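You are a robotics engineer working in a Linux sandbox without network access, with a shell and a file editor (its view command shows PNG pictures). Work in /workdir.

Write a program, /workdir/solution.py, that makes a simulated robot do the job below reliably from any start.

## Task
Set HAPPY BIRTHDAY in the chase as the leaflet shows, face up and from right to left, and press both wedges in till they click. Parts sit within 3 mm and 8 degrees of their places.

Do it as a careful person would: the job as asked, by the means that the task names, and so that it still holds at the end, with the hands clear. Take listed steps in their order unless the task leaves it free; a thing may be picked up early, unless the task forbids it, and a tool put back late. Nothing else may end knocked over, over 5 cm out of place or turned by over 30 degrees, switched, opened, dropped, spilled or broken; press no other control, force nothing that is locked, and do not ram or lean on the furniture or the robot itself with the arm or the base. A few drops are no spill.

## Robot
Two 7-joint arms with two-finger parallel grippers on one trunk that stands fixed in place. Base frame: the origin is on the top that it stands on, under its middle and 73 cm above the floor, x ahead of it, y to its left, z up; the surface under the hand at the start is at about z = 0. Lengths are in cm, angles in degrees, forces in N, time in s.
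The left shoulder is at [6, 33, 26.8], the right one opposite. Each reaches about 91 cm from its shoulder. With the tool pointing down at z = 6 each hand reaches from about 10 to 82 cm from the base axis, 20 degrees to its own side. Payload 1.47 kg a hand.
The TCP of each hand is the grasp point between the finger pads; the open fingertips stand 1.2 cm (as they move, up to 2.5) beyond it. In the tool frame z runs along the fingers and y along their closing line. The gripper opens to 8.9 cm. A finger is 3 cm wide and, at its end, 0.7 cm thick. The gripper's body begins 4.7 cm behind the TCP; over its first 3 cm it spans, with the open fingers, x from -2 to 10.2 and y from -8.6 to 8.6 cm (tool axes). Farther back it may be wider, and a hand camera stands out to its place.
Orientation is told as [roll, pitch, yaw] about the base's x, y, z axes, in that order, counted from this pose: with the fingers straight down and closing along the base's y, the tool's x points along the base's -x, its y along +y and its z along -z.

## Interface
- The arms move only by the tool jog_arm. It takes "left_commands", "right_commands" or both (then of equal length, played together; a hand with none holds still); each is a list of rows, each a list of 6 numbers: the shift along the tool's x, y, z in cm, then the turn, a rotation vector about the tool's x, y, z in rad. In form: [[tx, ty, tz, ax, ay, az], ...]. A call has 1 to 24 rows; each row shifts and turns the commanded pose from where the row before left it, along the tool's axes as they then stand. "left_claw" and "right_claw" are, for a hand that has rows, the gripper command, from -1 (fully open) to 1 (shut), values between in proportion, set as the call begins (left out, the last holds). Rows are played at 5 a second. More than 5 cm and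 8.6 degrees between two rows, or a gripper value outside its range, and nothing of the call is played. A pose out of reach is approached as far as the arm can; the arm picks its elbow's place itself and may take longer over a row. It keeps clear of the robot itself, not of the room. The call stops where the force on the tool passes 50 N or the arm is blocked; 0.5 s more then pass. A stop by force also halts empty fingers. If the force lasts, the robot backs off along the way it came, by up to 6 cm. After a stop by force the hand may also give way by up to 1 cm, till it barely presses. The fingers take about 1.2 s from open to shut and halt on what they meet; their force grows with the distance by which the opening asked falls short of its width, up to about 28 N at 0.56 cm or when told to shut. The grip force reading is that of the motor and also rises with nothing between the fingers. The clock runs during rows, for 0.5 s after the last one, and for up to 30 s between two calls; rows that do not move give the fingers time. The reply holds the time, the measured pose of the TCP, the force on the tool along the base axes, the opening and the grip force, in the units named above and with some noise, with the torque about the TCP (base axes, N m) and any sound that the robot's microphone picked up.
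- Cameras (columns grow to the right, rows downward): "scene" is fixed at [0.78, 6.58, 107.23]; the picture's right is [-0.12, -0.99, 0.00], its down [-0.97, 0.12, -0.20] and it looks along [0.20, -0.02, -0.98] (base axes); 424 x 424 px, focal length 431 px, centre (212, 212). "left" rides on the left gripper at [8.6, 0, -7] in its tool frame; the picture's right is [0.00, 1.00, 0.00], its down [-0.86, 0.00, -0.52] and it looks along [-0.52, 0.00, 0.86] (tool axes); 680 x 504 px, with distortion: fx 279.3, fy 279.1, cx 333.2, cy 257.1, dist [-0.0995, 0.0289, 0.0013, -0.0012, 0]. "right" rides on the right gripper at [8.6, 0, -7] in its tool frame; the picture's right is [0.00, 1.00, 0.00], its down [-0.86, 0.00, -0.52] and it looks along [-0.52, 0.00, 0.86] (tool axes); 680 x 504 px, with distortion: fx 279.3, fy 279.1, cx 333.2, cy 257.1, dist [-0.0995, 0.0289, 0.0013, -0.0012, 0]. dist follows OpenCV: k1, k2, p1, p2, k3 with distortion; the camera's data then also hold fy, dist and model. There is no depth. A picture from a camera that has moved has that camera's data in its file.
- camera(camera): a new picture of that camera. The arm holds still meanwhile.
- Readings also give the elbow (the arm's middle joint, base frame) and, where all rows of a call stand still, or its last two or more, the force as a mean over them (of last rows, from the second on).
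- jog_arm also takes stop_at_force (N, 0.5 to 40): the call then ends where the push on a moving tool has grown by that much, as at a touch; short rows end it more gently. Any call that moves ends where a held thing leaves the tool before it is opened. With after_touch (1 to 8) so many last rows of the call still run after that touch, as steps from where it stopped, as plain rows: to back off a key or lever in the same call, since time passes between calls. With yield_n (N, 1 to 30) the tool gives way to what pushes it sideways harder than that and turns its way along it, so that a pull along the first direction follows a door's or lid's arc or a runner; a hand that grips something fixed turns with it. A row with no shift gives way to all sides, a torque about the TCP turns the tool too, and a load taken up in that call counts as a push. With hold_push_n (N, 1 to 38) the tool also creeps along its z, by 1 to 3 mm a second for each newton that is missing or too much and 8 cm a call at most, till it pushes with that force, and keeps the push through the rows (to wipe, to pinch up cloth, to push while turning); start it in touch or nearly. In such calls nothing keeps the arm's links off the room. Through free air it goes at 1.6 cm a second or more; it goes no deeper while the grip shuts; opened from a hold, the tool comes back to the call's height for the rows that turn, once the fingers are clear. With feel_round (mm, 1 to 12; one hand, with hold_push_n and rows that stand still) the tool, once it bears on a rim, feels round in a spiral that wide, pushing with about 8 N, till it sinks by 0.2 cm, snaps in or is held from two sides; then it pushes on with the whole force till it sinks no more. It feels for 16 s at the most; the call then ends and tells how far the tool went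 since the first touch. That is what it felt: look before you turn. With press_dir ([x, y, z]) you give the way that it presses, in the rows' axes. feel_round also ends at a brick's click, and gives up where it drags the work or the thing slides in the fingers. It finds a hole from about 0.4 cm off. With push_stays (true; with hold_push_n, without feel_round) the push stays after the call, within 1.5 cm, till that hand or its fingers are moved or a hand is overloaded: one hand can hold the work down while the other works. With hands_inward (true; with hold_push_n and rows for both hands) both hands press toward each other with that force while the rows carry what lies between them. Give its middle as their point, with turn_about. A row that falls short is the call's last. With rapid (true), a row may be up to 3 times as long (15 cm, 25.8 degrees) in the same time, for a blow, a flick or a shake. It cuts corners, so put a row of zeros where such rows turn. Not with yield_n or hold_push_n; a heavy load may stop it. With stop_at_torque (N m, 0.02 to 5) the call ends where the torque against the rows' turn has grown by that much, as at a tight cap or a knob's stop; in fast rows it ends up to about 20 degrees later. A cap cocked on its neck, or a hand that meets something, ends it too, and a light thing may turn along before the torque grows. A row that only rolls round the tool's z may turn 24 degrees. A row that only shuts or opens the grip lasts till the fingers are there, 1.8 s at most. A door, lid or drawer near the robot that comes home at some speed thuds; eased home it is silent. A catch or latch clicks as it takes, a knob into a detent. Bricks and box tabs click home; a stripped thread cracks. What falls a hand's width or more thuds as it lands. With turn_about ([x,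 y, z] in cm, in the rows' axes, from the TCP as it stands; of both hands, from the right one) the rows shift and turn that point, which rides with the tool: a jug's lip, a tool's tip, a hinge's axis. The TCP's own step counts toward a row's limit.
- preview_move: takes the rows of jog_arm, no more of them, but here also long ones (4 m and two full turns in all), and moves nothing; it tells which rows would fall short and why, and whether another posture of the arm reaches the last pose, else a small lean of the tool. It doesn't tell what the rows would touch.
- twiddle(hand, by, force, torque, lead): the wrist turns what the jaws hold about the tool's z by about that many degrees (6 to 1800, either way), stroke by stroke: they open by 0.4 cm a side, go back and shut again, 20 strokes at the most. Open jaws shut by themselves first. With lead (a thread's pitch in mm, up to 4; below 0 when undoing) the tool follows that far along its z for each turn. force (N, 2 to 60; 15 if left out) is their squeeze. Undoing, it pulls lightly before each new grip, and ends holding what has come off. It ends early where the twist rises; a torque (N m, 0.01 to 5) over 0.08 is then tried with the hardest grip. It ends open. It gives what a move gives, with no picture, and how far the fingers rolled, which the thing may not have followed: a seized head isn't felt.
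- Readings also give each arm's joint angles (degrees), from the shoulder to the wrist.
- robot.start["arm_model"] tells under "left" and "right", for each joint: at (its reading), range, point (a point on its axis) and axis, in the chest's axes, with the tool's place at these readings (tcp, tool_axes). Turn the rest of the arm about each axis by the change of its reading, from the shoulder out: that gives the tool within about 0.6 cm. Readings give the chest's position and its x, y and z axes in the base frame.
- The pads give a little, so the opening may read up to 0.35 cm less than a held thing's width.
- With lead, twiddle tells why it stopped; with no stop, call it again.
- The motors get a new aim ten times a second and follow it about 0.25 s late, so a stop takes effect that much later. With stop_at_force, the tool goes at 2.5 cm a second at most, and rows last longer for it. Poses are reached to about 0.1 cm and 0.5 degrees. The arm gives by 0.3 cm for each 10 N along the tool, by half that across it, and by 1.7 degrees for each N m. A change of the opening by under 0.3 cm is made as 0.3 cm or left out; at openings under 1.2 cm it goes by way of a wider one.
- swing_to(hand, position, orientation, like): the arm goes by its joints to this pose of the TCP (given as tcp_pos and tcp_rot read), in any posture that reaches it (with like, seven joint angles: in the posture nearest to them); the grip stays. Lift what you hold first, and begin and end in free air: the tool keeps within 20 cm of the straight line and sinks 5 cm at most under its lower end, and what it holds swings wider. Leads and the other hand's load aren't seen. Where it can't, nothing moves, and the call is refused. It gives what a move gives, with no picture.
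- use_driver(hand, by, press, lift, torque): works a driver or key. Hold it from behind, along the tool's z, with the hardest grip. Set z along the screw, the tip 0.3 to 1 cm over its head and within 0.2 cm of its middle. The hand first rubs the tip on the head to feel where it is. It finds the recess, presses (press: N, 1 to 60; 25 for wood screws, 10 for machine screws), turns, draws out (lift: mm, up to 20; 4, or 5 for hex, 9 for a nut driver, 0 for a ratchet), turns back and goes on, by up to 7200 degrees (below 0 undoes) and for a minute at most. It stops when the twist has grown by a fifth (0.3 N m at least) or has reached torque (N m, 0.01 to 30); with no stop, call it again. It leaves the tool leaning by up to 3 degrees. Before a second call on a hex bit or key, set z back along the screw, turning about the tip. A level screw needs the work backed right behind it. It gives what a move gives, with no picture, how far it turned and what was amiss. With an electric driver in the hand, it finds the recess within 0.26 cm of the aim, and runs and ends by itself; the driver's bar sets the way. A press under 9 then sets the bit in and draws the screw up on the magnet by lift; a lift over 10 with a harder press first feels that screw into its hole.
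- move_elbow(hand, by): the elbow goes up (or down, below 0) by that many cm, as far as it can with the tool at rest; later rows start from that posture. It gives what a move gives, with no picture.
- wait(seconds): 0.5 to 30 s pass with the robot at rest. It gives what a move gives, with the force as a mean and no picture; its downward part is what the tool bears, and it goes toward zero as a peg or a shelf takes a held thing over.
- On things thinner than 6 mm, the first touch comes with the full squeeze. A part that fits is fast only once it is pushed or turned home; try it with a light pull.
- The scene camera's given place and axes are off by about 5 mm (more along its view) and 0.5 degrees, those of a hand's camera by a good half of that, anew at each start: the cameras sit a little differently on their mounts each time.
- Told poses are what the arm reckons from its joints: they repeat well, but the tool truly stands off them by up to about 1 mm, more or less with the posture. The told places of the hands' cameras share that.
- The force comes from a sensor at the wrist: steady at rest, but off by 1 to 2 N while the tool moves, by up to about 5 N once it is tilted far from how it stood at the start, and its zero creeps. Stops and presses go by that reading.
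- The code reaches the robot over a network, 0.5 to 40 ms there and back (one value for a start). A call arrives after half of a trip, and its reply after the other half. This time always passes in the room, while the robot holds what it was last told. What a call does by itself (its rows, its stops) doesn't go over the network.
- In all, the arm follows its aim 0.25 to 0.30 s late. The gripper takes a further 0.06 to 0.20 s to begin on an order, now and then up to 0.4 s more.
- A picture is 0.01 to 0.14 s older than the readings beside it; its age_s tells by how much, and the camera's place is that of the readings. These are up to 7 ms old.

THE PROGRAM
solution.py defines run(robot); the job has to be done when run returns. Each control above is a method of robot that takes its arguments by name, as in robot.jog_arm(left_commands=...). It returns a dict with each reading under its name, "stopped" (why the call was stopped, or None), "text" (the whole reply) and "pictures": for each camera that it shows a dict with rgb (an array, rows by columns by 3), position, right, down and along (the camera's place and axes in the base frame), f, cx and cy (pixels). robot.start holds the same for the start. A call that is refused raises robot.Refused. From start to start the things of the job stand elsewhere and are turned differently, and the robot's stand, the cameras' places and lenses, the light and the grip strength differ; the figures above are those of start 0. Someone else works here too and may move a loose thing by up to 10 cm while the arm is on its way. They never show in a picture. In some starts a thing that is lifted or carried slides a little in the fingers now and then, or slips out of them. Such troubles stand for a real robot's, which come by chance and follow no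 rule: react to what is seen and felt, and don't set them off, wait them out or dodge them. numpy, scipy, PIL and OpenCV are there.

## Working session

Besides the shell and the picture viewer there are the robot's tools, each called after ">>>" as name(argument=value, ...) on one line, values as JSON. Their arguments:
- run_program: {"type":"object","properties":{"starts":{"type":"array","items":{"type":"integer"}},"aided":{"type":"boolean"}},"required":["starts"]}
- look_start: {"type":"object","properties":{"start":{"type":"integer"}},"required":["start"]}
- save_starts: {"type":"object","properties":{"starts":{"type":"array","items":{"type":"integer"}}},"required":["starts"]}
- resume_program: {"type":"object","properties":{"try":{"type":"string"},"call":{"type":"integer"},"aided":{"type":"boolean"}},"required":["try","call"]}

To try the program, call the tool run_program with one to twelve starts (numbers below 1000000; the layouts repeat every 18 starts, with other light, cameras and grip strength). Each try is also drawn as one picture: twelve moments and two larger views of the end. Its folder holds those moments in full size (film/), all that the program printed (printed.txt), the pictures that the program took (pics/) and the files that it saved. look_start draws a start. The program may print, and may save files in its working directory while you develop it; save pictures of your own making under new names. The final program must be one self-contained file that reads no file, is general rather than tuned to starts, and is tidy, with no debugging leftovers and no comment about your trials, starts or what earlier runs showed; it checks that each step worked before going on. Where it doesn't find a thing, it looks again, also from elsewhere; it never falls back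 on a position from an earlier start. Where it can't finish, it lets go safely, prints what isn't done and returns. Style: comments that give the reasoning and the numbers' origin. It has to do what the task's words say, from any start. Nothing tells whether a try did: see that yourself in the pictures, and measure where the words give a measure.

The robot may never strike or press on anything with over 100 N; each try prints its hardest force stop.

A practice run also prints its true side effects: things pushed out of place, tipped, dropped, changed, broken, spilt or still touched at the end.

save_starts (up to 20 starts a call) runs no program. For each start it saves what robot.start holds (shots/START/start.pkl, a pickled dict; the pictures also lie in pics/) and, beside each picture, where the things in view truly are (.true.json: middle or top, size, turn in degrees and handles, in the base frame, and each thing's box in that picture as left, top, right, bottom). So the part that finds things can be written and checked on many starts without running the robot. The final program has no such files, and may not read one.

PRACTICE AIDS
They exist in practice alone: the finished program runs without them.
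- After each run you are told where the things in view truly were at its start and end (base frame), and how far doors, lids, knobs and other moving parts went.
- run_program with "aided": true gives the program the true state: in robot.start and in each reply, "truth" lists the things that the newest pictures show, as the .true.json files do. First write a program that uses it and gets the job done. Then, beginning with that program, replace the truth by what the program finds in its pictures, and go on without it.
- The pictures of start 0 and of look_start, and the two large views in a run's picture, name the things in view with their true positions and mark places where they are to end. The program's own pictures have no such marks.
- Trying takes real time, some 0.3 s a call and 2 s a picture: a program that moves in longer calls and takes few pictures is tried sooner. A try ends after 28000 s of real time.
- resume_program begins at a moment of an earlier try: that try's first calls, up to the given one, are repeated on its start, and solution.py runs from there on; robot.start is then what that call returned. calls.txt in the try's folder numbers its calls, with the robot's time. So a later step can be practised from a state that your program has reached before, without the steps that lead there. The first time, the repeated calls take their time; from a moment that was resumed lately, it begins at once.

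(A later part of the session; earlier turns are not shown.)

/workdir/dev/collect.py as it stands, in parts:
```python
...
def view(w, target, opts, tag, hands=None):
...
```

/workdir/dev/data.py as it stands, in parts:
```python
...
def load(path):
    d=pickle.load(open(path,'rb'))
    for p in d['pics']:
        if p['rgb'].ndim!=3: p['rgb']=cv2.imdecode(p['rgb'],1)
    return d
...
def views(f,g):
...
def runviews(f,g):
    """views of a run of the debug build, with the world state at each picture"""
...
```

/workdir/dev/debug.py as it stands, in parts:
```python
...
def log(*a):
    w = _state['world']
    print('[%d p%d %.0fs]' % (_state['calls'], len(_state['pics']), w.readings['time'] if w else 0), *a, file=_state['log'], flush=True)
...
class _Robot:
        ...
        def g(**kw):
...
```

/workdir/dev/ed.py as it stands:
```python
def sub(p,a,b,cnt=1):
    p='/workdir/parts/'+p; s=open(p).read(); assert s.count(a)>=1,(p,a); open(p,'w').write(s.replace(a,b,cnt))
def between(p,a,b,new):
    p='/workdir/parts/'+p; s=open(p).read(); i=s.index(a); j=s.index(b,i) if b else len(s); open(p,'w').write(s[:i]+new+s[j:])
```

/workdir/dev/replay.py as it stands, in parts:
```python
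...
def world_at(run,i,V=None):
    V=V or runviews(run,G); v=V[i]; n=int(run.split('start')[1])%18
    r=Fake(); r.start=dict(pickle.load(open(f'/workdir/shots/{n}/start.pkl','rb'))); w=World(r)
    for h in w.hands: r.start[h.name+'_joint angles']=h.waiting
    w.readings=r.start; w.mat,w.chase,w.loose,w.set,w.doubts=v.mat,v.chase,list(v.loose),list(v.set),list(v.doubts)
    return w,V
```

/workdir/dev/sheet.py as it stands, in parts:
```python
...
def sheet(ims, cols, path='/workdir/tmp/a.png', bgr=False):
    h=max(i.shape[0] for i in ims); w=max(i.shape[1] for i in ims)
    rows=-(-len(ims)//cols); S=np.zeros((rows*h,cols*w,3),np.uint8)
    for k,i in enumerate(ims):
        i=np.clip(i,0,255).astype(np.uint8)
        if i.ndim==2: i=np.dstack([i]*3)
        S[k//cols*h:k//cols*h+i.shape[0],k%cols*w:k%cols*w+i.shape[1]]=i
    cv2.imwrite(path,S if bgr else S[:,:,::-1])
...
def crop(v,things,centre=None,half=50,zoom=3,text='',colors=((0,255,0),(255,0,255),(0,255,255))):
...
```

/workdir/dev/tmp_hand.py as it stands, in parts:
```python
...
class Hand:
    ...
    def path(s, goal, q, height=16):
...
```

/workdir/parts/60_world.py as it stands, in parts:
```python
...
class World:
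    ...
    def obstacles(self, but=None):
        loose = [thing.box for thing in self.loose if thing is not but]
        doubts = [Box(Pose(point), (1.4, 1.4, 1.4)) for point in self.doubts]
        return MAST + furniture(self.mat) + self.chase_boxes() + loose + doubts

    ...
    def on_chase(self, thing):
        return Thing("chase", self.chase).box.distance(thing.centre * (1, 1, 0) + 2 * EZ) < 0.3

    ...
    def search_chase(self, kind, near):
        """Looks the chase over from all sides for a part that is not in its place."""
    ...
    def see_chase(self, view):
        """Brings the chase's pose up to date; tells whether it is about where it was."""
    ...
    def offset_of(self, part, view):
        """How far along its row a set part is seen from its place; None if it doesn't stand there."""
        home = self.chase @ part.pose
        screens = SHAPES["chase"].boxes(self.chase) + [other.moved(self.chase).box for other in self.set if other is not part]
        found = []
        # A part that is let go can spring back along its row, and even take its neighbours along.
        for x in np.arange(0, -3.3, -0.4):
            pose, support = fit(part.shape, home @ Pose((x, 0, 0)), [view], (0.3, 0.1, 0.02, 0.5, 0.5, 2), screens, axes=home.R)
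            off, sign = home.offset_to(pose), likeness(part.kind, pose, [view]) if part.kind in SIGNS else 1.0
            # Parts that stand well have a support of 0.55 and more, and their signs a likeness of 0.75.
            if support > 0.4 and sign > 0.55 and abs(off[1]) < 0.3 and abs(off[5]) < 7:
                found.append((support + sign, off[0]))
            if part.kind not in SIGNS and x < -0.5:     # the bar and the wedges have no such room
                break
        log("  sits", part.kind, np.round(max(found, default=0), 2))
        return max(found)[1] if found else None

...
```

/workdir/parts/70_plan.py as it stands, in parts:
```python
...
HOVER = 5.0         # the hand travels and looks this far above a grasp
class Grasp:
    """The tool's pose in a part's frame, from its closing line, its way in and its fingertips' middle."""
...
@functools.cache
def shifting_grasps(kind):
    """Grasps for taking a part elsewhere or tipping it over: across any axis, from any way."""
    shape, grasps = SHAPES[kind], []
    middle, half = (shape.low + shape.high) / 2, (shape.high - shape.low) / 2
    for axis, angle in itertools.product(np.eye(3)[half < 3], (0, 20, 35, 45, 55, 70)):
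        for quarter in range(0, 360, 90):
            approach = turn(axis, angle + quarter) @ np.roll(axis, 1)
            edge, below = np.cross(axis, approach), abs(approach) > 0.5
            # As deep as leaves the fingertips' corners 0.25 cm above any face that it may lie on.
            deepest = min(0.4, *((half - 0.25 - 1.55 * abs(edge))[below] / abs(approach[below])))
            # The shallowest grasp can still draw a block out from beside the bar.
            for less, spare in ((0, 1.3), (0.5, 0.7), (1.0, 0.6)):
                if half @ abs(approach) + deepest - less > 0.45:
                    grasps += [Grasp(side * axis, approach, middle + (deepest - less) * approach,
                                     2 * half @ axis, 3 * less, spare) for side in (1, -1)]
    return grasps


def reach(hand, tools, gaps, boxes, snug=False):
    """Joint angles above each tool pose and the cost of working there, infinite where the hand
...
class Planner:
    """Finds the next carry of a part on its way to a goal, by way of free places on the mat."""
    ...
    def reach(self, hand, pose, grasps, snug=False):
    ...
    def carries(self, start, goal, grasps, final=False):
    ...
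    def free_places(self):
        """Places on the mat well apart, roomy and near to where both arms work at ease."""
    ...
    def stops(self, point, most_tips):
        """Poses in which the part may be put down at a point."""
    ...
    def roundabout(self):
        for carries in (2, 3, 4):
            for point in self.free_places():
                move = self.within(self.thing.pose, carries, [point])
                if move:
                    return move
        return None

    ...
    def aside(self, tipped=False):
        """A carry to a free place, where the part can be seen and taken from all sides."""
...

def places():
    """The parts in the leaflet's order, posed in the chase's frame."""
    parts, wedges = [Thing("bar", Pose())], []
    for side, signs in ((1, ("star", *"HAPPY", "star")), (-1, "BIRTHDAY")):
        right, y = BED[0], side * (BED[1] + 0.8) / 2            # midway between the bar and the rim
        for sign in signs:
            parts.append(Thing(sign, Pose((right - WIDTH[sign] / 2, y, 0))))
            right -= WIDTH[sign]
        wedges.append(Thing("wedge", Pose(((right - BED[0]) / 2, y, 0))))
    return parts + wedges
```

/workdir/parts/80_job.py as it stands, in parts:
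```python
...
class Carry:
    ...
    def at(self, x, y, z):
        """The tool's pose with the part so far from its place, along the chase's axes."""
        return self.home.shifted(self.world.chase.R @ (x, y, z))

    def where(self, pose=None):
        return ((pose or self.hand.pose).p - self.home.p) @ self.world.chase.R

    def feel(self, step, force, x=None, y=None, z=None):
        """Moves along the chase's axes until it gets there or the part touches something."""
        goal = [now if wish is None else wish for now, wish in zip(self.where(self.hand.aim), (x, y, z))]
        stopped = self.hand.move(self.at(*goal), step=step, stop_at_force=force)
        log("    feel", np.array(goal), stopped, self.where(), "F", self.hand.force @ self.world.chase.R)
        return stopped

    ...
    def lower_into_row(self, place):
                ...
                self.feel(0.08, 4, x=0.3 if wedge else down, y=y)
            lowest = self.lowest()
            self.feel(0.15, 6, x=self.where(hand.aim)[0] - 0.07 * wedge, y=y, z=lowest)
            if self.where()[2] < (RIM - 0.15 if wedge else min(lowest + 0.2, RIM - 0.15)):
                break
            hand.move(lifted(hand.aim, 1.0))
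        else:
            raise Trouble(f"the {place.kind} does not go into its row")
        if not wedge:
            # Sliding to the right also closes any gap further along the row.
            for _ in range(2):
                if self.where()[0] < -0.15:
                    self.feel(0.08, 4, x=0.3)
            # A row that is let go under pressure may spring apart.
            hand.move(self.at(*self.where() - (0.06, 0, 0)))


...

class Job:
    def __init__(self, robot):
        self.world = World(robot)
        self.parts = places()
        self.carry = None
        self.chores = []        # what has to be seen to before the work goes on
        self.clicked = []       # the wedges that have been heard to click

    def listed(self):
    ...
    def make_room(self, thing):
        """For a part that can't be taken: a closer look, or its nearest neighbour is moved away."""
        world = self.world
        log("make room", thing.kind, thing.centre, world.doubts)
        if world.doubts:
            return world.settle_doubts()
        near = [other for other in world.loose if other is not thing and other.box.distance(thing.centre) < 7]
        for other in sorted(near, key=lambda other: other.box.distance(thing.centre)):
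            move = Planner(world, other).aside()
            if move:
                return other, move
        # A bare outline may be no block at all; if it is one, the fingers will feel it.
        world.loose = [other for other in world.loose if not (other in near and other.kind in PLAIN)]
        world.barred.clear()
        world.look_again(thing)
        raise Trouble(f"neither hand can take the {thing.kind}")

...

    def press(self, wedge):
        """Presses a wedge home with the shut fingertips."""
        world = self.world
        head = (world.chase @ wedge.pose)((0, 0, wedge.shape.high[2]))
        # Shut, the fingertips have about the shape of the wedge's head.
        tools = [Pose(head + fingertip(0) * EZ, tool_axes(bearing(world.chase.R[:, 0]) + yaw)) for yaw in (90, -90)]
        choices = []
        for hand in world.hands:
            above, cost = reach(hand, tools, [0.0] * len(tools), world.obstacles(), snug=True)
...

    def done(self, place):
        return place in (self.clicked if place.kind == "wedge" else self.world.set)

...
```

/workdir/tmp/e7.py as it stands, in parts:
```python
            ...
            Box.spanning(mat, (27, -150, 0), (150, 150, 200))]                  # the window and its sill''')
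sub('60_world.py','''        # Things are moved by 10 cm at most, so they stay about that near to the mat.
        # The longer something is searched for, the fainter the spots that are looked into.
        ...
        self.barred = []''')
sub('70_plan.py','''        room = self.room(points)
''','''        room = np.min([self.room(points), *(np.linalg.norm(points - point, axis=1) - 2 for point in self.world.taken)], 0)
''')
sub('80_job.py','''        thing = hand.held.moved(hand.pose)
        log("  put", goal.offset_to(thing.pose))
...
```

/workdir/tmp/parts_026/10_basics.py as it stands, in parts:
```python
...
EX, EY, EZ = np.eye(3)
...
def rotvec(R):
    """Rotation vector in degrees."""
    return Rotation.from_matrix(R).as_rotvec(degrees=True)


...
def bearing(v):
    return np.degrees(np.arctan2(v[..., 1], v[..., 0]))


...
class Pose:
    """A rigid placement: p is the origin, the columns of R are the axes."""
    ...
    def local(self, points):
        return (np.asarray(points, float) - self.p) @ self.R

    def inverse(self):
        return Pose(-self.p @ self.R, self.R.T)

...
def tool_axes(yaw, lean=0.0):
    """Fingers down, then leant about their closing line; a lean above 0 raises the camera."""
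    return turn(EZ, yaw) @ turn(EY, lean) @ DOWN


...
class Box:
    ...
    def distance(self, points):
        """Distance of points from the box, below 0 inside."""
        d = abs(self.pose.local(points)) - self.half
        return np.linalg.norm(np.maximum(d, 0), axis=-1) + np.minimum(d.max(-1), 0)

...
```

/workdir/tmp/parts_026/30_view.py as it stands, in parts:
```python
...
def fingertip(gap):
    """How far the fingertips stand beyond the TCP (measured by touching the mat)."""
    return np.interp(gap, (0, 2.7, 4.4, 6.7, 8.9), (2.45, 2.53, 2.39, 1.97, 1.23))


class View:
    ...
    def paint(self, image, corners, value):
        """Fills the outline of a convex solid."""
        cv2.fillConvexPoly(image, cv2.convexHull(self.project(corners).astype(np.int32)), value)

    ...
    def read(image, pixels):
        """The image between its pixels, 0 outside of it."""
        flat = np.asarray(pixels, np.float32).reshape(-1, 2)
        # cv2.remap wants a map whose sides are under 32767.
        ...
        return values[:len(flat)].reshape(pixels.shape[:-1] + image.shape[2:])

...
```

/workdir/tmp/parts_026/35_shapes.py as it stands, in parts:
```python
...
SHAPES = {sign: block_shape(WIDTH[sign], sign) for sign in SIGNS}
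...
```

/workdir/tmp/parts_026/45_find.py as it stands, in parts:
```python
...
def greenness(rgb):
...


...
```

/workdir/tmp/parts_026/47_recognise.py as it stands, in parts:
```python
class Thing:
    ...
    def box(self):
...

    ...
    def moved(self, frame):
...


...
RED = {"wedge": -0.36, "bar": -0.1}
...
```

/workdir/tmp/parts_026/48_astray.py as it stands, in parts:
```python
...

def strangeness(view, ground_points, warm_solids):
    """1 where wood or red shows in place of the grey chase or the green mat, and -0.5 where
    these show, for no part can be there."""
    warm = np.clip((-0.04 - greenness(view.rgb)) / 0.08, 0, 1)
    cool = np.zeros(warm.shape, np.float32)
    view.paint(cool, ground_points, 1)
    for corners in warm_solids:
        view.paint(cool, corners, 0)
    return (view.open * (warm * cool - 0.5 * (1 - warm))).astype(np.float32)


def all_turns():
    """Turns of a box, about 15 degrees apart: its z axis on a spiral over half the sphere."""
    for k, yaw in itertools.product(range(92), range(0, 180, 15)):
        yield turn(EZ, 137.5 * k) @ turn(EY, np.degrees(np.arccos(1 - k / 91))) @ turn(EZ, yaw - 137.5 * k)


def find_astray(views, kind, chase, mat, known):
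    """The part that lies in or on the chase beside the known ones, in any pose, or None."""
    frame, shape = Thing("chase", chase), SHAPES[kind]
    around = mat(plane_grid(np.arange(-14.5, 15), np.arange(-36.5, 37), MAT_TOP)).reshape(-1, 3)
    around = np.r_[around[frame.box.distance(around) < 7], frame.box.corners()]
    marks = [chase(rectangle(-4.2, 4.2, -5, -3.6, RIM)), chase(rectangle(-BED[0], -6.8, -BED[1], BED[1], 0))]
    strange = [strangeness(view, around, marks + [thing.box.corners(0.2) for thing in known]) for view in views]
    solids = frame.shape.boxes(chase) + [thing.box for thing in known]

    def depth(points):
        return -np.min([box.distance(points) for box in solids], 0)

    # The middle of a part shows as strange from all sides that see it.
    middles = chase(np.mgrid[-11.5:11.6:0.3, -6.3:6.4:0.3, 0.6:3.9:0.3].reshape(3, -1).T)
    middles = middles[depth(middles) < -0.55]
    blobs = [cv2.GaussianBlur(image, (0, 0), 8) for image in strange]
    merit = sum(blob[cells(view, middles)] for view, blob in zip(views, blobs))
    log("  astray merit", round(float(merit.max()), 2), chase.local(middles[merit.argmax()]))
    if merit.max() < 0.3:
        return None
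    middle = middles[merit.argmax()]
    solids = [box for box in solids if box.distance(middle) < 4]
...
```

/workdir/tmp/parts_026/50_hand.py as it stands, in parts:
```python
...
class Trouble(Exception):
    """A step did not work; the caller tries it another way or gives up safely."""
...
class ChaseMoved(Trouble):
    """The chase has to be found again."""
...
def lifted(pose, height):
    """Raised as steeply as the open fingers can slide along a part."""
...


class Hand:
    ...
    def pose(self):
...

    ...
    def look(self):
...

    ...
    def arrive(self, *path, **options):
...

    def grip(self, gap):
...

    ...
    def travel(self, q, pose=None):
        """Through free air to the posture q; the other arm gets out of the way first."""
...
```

```bash
cd /workdir && python3 - <<'E'
import sys; sys.path.insert(0,'dev')
from ed import *
W='60_world.py'; J='80_job.py'; A='48_astray.py'; P='70_plan.py'
between(A,'def strangeness','def all_turns','''def strangeness(view, ground_points, alike, limit):
    """1 where the greenness is under the limit though none of the alike solids accounts for it,
    and -0.5 where it is not, for there the part can't be."""
    warm = np.clip((limit - greenness(view.rgb)) / 0.08, 0, 1)
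    unexplained = np.zeros(warm.shape, np.float32)
    view.paint(unexplained, ground_points, 1)
    for corners in alike:
        view.paint(unexplained, corners, 0)
    return (view.open * (warm * unexplained - 0.5 * (1 - warm))).astype(np.float32)


''')
between(A,'    strange = [strangeness','    solids = frame','''    # Wood stands out against the grey chase and the green mat, and a wedge against wood too.
    limit, kinds = (RED["wedge"], ("wedge", "star", "bar")) if kind == "wedge" else (-0.04, SHAPES)
    alike = marks + [thing.box.corners(0.2) for thing in known if thing.kind in kinds]
    strange = [strangeness(view, around, alike, limit) for view in views]
''')
sub(A,'0.6:3.9:0.3','0.6:4.3:0.3')
sub(W,'found.append((support + sign, off[0]))','found.append((support + sign - 0.1 * abs(off[0]), off[0]))')
sub(J,'''        if not wedge:
            # Sliding to the right also closes any gap further along the row.
            for _ in range(2):
                if self.where()[0] < -0.15:
                    self.feel(0.08, 4, x=0.3)
            # A row that is let go under pressure may spring apart.
            hand.move(self.at(*self.where() - (0.06, 0, 0)))
''','''        # Sliding to the right also closes any gap further along the row.
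        for _ in range(2):
            if not wedge and self.where()[0] < -0.15:
                self.feel(0.08, 4, x=0.3)
        # Let go under pressure, a row may spring apart and a wedge topple.
        hand.move(self.at(*self.where() - (0.06, 0, 0)))
''')
between(J,'    def press(self, wedge):','    def done(self','''    def hover_over(self, wedge):
        """Brings a hand above a wedge. Gives it, and its pose with the shut fingertips on the head."""
        world = self.world
        head = (world.chase @ wedge.pose)((0, 0, wedge.shape.high[2]))
        # Shut along the row, the fingertips have about the shape of the wedge's head.
        tools = [Pose(head + fingertip(0) * EZ, tool_axes(bearing(world.chase.R[:, 0]) + yaw)) for yaw in (90, -90)]
        choices = []
        for hand in world.hands:
            above, cost = reach(hand, tools, [ASTRIDE] * len(tools), world.obstacles(), snug=True)
            choices += [(price + abs(q - hand.joints).max() / 200, hand, q, tool) for price, q, tool in zip(cost, above, tools)]
        price, hand, q, tool = min(choices, key=lambda choice: choice[0])
        if not np.isfinite(price):
            raise Trouble("neither hand can reach the wedge")
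        hand.grip(0)
        hand.travel(q, lifted(tool, HOVER))
        before = world.chase
        if not world.see_chase(hand.look()):
            raise ChaseMoved("the chase is not where it was")
        return hand, world.chase @ before.inverse() @ tool

    def press(self, wedge):
        """Stands a wedge upright and presses it home with the shut fingertips."""
        world = self.world
        hand, tool = self.hover_over(wedge)
        clicks = world.clicks
        # On its narrow tip it easily leans over against the rim. The fingers come down astride of
        # it, to 0.25 cm above the signs, and close to 0.4 cm more than its thickness.
        hand.arrive(lifted(tool, 2.0), gap=ASTRIDE)
        if not hand.move(lifted(tool, -0.8), step=0.4, stop_at_force=4):
            hand.grip(1.8)
        hand.arrive(lifted(tool, 1.6), step=1.0)
        hand.grip(0)
        hand.move(lifted(tool, -0.3), step=0.25, stop_at_force=3)
        log("  wedge top", hand.pose.p - tool.p)
        # On its catch it stands 0.1 cm high, and with its tip on the rim 0.9.
        seated = -0.15 < hand.pose.p[2] - tool.p[2] < 0.7
        # It clicks only under a straight push, so the tool gives way to any force from the side.
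        for push in (10, 18, 26, 32, 38, 38):
            if seated and world.clicks == clicks:
                hand.move(hand.aim, rests=6, hold_push_n=push, yield_n=2)
                seated = np.linalg.norm(hand.pose.p - tool.p) < 0.8
                log("  press", push, hand.pose.p - tool.p, hand.force, world.readings.get("heard"))
        hand.aim = hand.pose
        hand.move(lifted(tool, HOVER))
        if world.clicks > clicks:
            self.clicked.append(wedge)
        elif not seated:
            world.set.remove(wedge)
            world.search_chase("wedge", world.chase(wedge.pose.p))
        else:
            raise Trouble("the wedge has not clicked")

''')
sub(J,'''class Job:''','''ASTRIDE = 5.5       # an opening that spans the head of a wedge that leans by 35 degrees


class Job:''')
sub(P,'''def shifting_grasps(kind):
    """Grasps for taking a part elsewhere or tipping it over: across any axis, from any way."""''','''def shifting_grasps(kind, offsets=(0.0,)):
    """Grasps for taking a part elsewhere or tipping it over: across any axis, from any way, and
    off its middle by the offsets."""''')
between(P,'            for less, spare in (','    return grasps','''            for (less, spare), offset in itertools.product(((0, 1.3), (0.5, 0.7), (1.0, 0.6)), offsets):
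                if half @ abs(approach) + deepest - less > 0.45:
                    tip = middle + (deepest - less) * approach + offset * edge
                    grasps += [Grasp(side * axis, approach, tip, 2 * half @ axis, 3 * less, spare) for side in (1, -1)]
''')
between(P,'''        for point in self.free_places():
            moves = [move for stop''','def places():','''        # Close beside another part, the fingers may have room only off its middle.
        for offsets, point in itertools.product(((0.0,), (-0.8, 0.8)), self.free_places()):
            moves = [move for stop in self.stops(point, 2) if (abs(pose.R[2] @ stop.R[2]) < 0.7) == tipped
                     for move in self.carries(pose, stop, shifting_grasps(self.thing.kind, offsets))]
            if moves:
                return min(moves, key=lambda move: move.cost)
        return None


''')
sub(J,'''        near = [other for other in world.loose if other is not thing and other.box.distance(thing.centre) < 7]
''','''        near = [other for other in world.loose if other is not thing and other.box.distance(thing.centre) < 7]
''')
E
cat > dev/t_ast.py <<'E'
import sys,time; sys.path.insert(0,'/workdir/dev')
from replay import *
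ims=[]
for a in sys.argv[1:]:
    run,p,kind=a.split(':'); p=int(p); V=runviews(run,G); w,_=world_at(run,p-1,V); views=V[p-5:p]
    w.loose=[t for t in w.loose if not w.on_chase(t)]
    known=[t.moved(w.chase) for t in w.set]+w.loose
    t=find_astray(views,kind,w.chase,w.mat,known)
    print(a,t and (round(t.score,2),w.chase.local(t.centre),rotvec(w.chase.R.T@t.pose.R)))
    if t:
        ims+=[crop(v,[t],t.centre,half=60,zoom=3,text=a) for v in views[:4]]
        w.doubts=[]; w.loose.append(t); t0=time.time()
        for tipped in (False,True):
            m=Planner(w,t).aside(tipped); print('  aside',tipped,m and (m.hand.name,round(m.cost,1)),round(time.time()-t0,1))
sheet(ims,4)
E
python3 dev/t_ast.py 028_start12:258:wedge 028_start12:280:wedge 028_start0:62:block 028_start0:67:block
```

```text
bash:  8802 Killed                     python3 dev/t_ast.py 028_start12:258:wedge 028_start12:280:wedge 028_start0:62:block 028_start0:67:block
```

View /workdir/tmp/a.png

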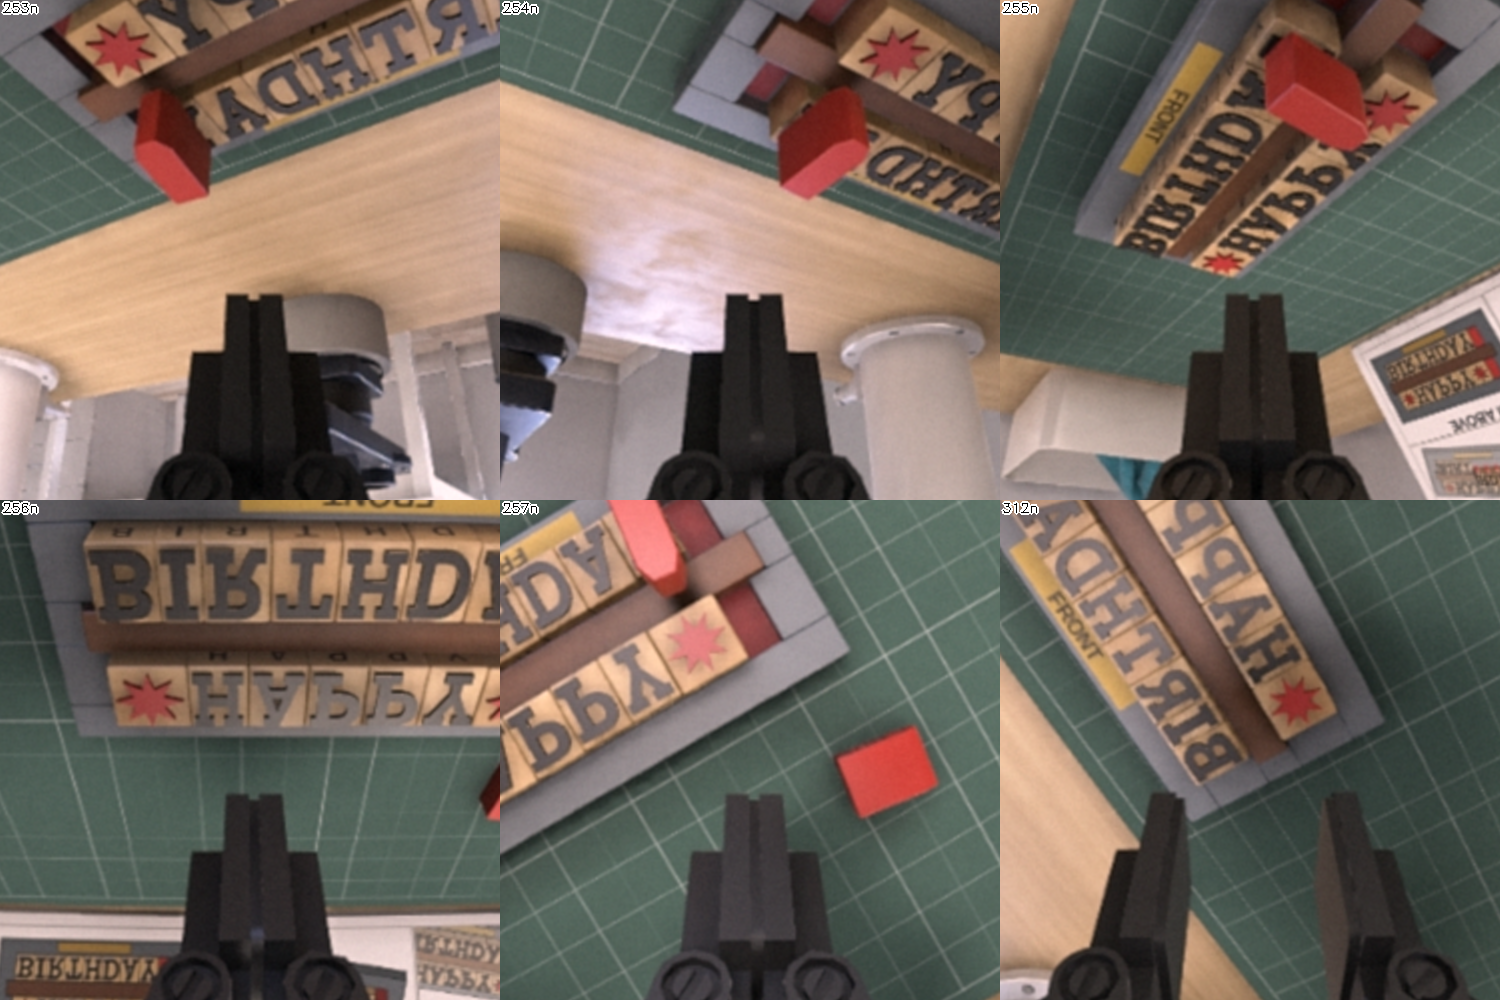

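```bash
cd /workdir && free -m | head -2; grep -n "def runviews" -A16 dev/*.py | cut -c1-260
```

```text
               total        used        free      shared  buff/cache   available
Mem:            3984         271        3799          13          75        3712
dev/data.py:23:def runviews(f,g):
dev/data.py-24-    """views of a run of the debug build, with the world state at each picture"""
dev/data.py-25-    if not f.endswith('.pkl'): f=sorted(glob.glob('/workdir/runs/'+f+'*'))[0]+'/pics.pkl'
dev/data.py-26-    d=load(f); V=[]; P=g['Pose']; T=g['Thing']
dev/data.py-27-    last={p['hand']:p for p in d['pics']}
dev/data.py-28-    for p in d['pics']:
dev/data.py-29-        l=last[p['hand']]
dev/data.py-30-        v=g['View'](p,p['gap'],l['mount'],l.get('gain',1.0)); v.hand=p['hand']; v.truth=p['truth']
dev/data.py-31-        v.chase=p['chase'] and P(*p['chase']); v.mat=p['mat'] and P(*p['mat']); v.doubts=p['doubts']
dev/data.py-32-        v.held=p['held'] and T(p['held'][0],P(*p['held'][1])); v.set=[T(k,P(*q)) for k,q in p['set']]; v.loose=[T(k,P(*q)) for k,q in p['loose']]
dev/data.py-33-        V.append(v)
dev/data.py-34-    return V
```

```bash
cd /workdir && sed -n 1,22p dev/data.py | cut -c1-200; python3 - <<'E'
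s=open('/workdir/dev/data.py').read()
i=s.index('def runviews')
s=s[:i]+'''class Lazy:
    def __init__(s,n,f): s.n=n; s.f=f
    def __len__(s): return s.n
    def __getitem__(s,i):
        if isinstance(i,slice): return [s.f(k) for k in range(*i.indices(s.n))]
        if i>=s.n: raise IndexError
        return s.f(i)
def runviews(f,g):
    """views of a run of the debug build, with the world state at each picture"""
    import functools, cv2
    if not f.endswith('.pkl'): f=sorted(glob.glob('/workdir/runs/'+f+'*'))[0]+'/pics.pkl'
    d=pickle.load(open(f,'rb')); P=g['Pose']; T=g['Thing']
    last={p['hand']:p for p in d['pics']}
    @functools.lru_cache(30)
    def one(i):
        p=dict(d['pics'][i]); p['rgb']=cv2.imdecode(p['rgb'],1); l=last[p['hand']]
        v=g['View'](p,p['gap'],l['mount'],l.get('gain',1.0)); v.hand=p['hand']; v.truth=p['truth']
        v.chase=p['chase'] and P(*p['chase']); v.mat=p['mat'] and P(*p['mat']); v.doubts=p['doubts']
        v.held=p['held'] and T(p['held'][0],P(*p['held'][1])); v.set=[T(k,P(*q)) for k,q in p['set']]; v.loose=[T(k,P(*q)) for k,q in p['loose']]
        return v
    return Lazy(len(d['pics']),one)
'''
open('/workdir/dev/data.py','w').write(s)
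E
/usr/bin/time -v python3 dev/t_ast.py 028_start12:258:wedge 028_start12:280:wedge 028_start0:62:block 028_start0:67:block 2>&1 | grep -v "^\s[A-Z]" ; true
```

```text
import pickle, glob, numpy as np, cv2
def load(path):
    d=pickle.load(open(path,'rb'))
    for p in d['pics']:
        if p['rgb'].ndim!=3: p['rgb']=cv2.imdecode(p['rgb'],1)
    return d
def lib():
    g={}
    exec(''.join(open(p).read() for p in sorted(glob.glob('/workdir/parts/*.py'))),g)
    return g
def views(f,g):
    d=load(f); c=pickle.load(open('/workdir/tmp/cal.pkl','rb'))[f]
    V=[g['View'](p,p['gap'],c['mounts'][p['hand']]) for p in d['pics']]
    for v,p in zip(V,d['pics']): v.tag=p['tag']; v.truth=p['truth']; v.hand=p['hand']
    mat=g['Pose'](*c['mat'])
    for h in ('left','right'):
        v=[v for v in V if v.hand==h and v.tag=='over'][0]
        rgb,seen=v.sample(mat(g['plane_grid'](np.arange(-14,15),np.arange(-35,36),.9))); k=np.exp(np.median(g['greenness'](rgb[seen]))-.15)
        for v in V:
            if v.hand==h: v.rgb[...,0]*=k
    return V,g['Pose'](*c['mat']),g['Pose'](*c['chase'])
FILES=sorted(glob.glob('runs/00[89]*/pics.pkl'))
bash: line 396: /usr/bin/time: No such file or directory
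```

```bash
cd /workdir && echo "import resource; print('maxrss MB',resource.getrusage(resource.RUSAGE_SELF).ru_maxrss//1024)" >> dev/t_ast.py; python3 dev/t_ast.py 028_start12:258:wedge 028_start12:280:wedge 028_start0:62:block 028_start0:67:block
```

```text
  astray merit 2.56 [-6.4 -2.7  3. ]
028_start12:258:wedge (np.float64(0.49), array([-6.06, -1.77,  3.49]), array([-89.92,   5.39,  -5.78]))
  aside False None 0.0
  aside True ('left', np.float64(1.8)) 5.3
  astray merit 2.99 [-6.4 -2.7  3.3]
028_start12:280:wedge (np.float64(0.29), array([-5.52, -1.87,  3.8 ]), array([-50.91,  61.78,  67.13]))
  aside False ('left', np.float64(0.4)) 5.3
  aside True None 5.3
  astray merit 4.04 [-1.9  3.   1.5]
028_start0:62:block (np.float64(0.63), array([-1.44,  2.61,  1.49]), array([29.01, -0.06, -0.68]))
  aside False None 50.0
  aside True ('right', np.float64(3.2)) 75.4
  astray merit 3.99 [-1.9  3.   1.8]
028_start0:67:block (np.float64(0.63), array([-1.43,  2.61,  1.51]), array([29.03,  0.36, -0.84]))
  aside False None 50.5
  aside True ('right', np.float64(3.2)) 76.2
maxrss MB 473
```

View /workdir/tmp/a.png

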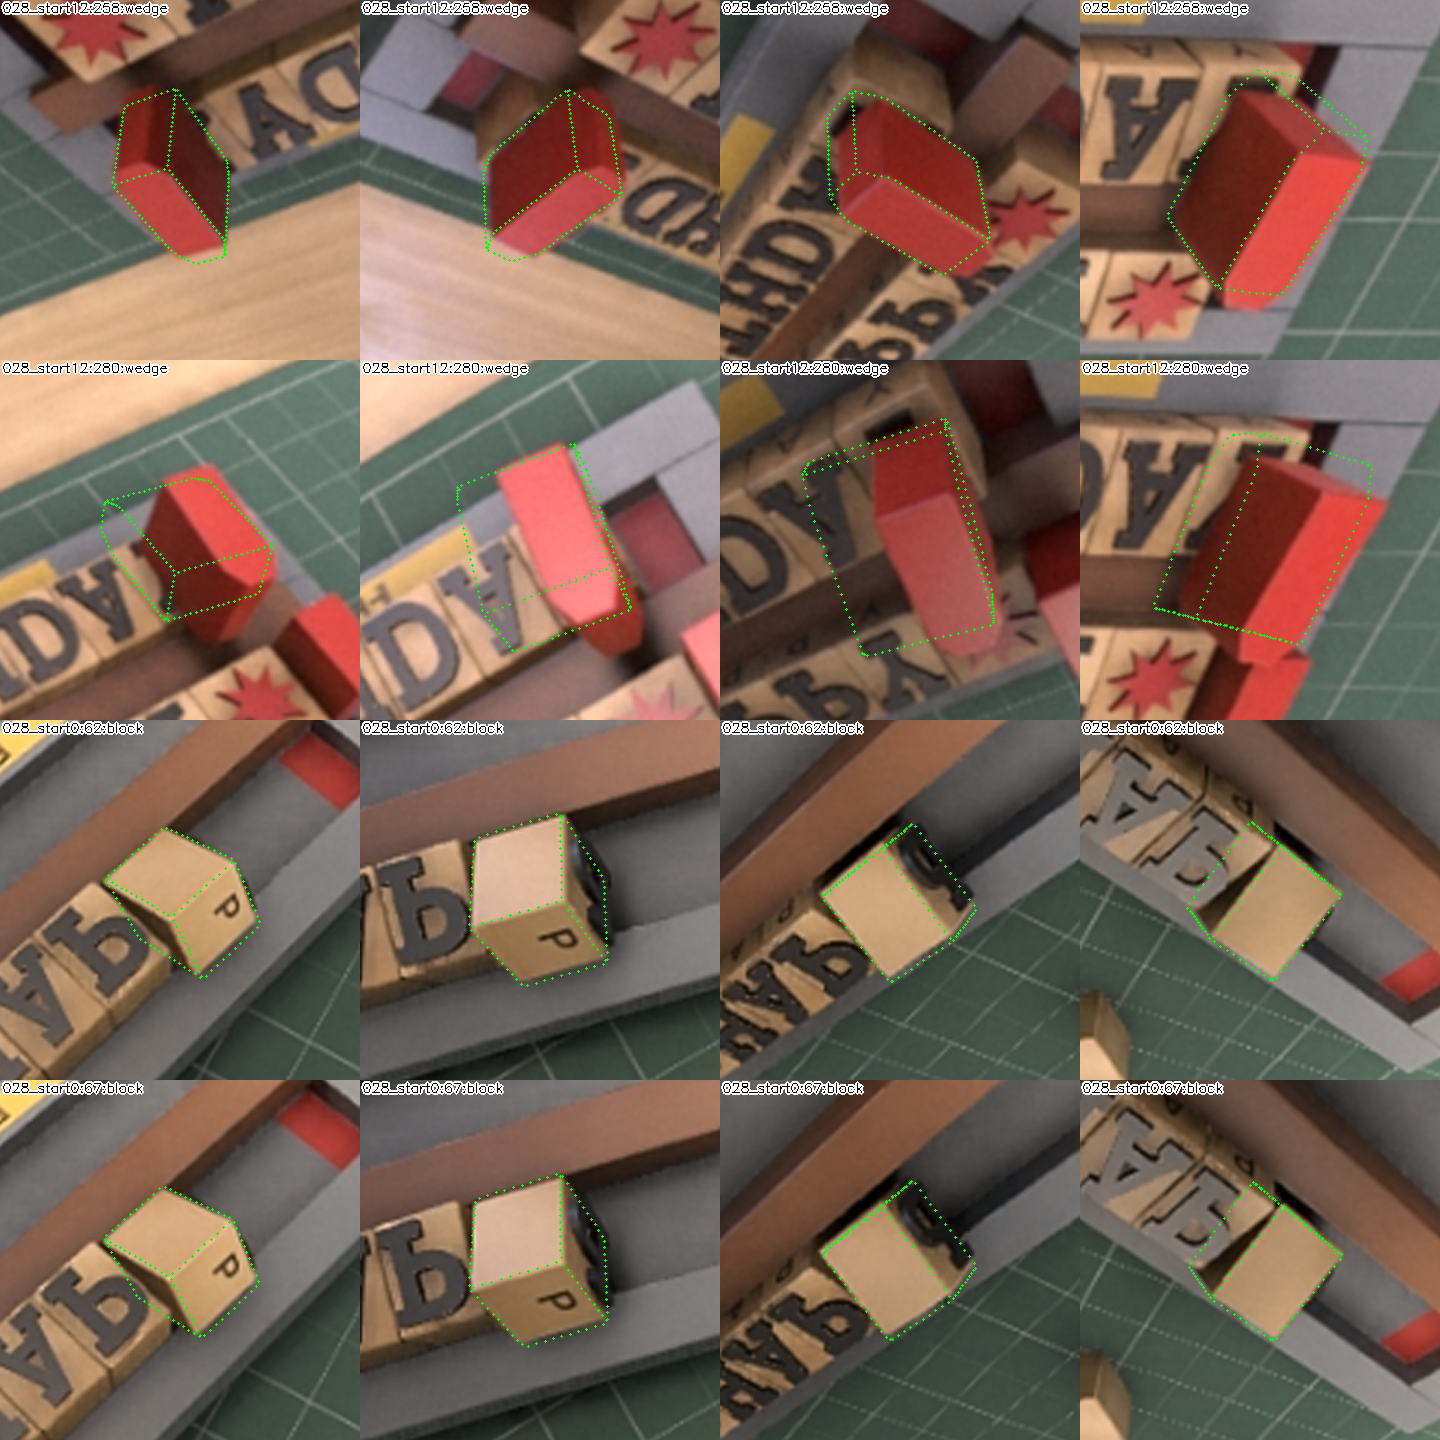

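```bash
cd /workdir && wc -l parts/*.py && cat parts/48_astray.py && cat dev/drop.py && cat dev/t_ast.py
```

```text
   120 parts/10_basics.py
    54 parts/20_chain.py
    81 parts/30_view.py
   107 parts/33_fit.py
   116 parts/35_shapes.py
    70 parts/40_room.py
   119 parts/45_find.py
    36 parts/46_spots.py
   256 parts/47_recognise.py
    68 parts/48_astray.py
   320 parts/50_hand.py
   376 parts/60_world.py
   232 parts/70_plan.py
   466 parts/80_job.py
  2421 total


# ---------------------------------------------------------------- a part that fell on the chase

def strangeness(view, ground_points, alike, limit):
    """1 where the greenness is under the limit though none of the alike solids accounts for it,
    and -0.5 where it is not, for there the part can't be."""
    warm = np.clip((limit - greenness(view.rgb)) / 0.08, 0, 1)
    unexplained = np.zeros(warm.shape, np.float32)
    view.paint(unexplained, ground_points, 1)
    for corners in alike:
        view.paint(unexplained, corners, 0)
    return (view.open * (warm * unexplained - 0.5 * (1 - warm))).astype(np.float32)


def all_turns():
    """Turns of a box, about 15 degrees apart: its z axis on a spiral over half the sphere."""
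    for k, yaw in itertools.product(range(92), range(0, 180, 15)):
        yield turn(EZ, 137.5 * k) @ turn(EY, np.degrees(np.arccos(1 - k / 91))) @ turn(EZ, yaw - 137.5 * k)


def find_astray(views, kind, chase, mat, known):
    """The part that lies in or on the chase beside the known ones, in any pose, or None."""
    frame, shape = Thing("chase", chase), SHAPES[kind]
    around = mat(plane_grid(np.arange(-14.5, 15), np.arange(-36.5, 37), MAT_TOP)).reshape(-1, 3)
    around = np.r_[around[frame.box.distance(around) < 7], frame.box.corners()]
    marks = [chase(rectangle(-4.2, 4.2, -5, -3.6, RIM)), chase(rectangle(-BED[0], -6.8, -BED[1], BED[1], 0))]
    # Wood stands out against the grey chase and the green mat, and a wedge against wood too.
    limit, kinds = (RED["wedge"], ("wedge", "star", "bar")) if kind == "wedge" else (-0.04, SHAPES)
    alike = marks + [thing.box.corners(0.2) for thing in known if thing.kind in kinds]
    strange = [strangeness(view, around, alike, limit) for view in views]
    solids = frame.shape.boxes(chase) + [thing.box for thing in known]

    def depth(points):
        return -np.min([box.distance(points) for box in solids], 0)

    # The middle of a part shows as strange from all sides that see it.
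    middles = chase(np.mgrid[-11.5:11.6:0.3, -6.3:6.4:0.3, 0.6:4.3:0.3].reshape(3, -1).T)
    middles = middles[depth(middles) < -0.55]
    blobs = [cv2.GaussianBlur(image, (0, 0), 8) for image in strange]
    merit = sum(blob[cells(view, middles)] for view, blob in zip(views, blobs))
    log("  astray merit", round(float(merit.max()), 2), chase.local(middles[merit.argmax()]))
    if merit.max() < 0.3:
        return None
    middle = middles[merit.argmax()]
    solids = [box for box in solids if box.distance(middle) < 4]

    maps = [edge_maps(view) for view in views]
    for view, edges in zip(views, maps):
        for thing in (frame, *known):           # their edges speak neither for nor against
            points, ways = edge_points(thing.shape, thing.pose, view, solids, 1)
            for way, row, column in zip(ways, *cells(view, points)):
                edges[way, max(0, row - 2):row + 3, max(0, column - 2):column + 3] = TOLL
    shifts = np.mgrid[(slice(-0.9, 1, 0.3),) * 3].reshape(3, -1).T
    centre = (shape.low + shape.high) / 2
    inside = centre + 0.75 * (shape.corners - centre)
    guesses = []
    for R in all_turns():
        pose = Pose(middle - chase.R @ R @ centre, chase.R @ R)
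        points = pose(inside) + shifts[:, None]
        free = depth(points).max(1) < 0.1
        if free.any():
            score = votes(shape, pose, shifts[free], views, maps, solids)
            score += sum(image[cells(view, points[free])].sum(1) for view, image in zip(views, strange))
            guesses.append((score.max(), pose.shifted(shifts[free][score.argmax()])))
    guesses.sort(key=lambda guess: -guess[0])
    things = [Thing(kind, *fit(shape, pose, views, FREE, solids, reach=4)) for _, pose in guesses[:12]]
    return max(things, key=lambda thing: thing.score - depth(thing.pose(shape.points)).max(), default=None)
_sight = Carry.sight_in
def _sight_in(self, place):
    w, hand = self.world, self.hand
    if not hasattr(w, 'rng'):
        w.rng = np.random.default_rng(int(w.robot.start['pictures']['left']['rgb'].sum()) % 100000); w.phase = int(w.rng.integers(3)); w.had = set()
    k = len(w.set)
    if k not in w.had and (k % 3 == w.phase):
        w.had.add(k)
        shift = np.r_[w.rng.uniform(-2.5, 2.5, 2), w.rng.uniform(0, 1)]
        hand.move(Pose(hand.aim.p + shift, turn(EZ, w.rng.uniform(-20, 20)) @ hand.aim.R))
        lost = hand.held.moved(hand.pose); hand.held = None
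        hand.grip(hand.gap + 1.5); hand.grip(0)
        raise Dropped(lost)
    return _sight(self, place)
Carry.sight_in = _sight_in
import sys,time; sys.path.insert(0,'/workdir/dev')
from replay import *
ims=[]
for a in sys.argv[1:]:
    run,p,kind=a.split(':'); p=int(p); V=runviews(run,G); w,_=world_at(run,p-1,V); views=V[p-5:p]
    w.loose=[t for t in w.loose if not w.on_chase(t)]
    known=[t.moved(w.chase) for t in w.set]+w.loose
    t=find_astray(views,kind,w.chase,w.mat,known)
    print(a,t and (round(t.score,2),w.chase.local(t.centre),rotvec(w.chase.R.T@t.pose.R)))
    if t:
        ims+=[crop(v,[t],t.centre,half=60,zoom=3,text=a) for v in views[:4]]
        w.doubts=[]; w.loose.append(t); t0=time.time()
        for tipped in (False,True):
            m=Planner(w,t).aside(tipped); print('  aside',tipped,m and (m.hand.name,round(m.cost,1)),round(time.time()-t0,1))
sheet(ims,4)
import resource; print('maxrss MB',resource.getrusage(resource.RUSAGE_SELF).ru_maxrss//1024)
```

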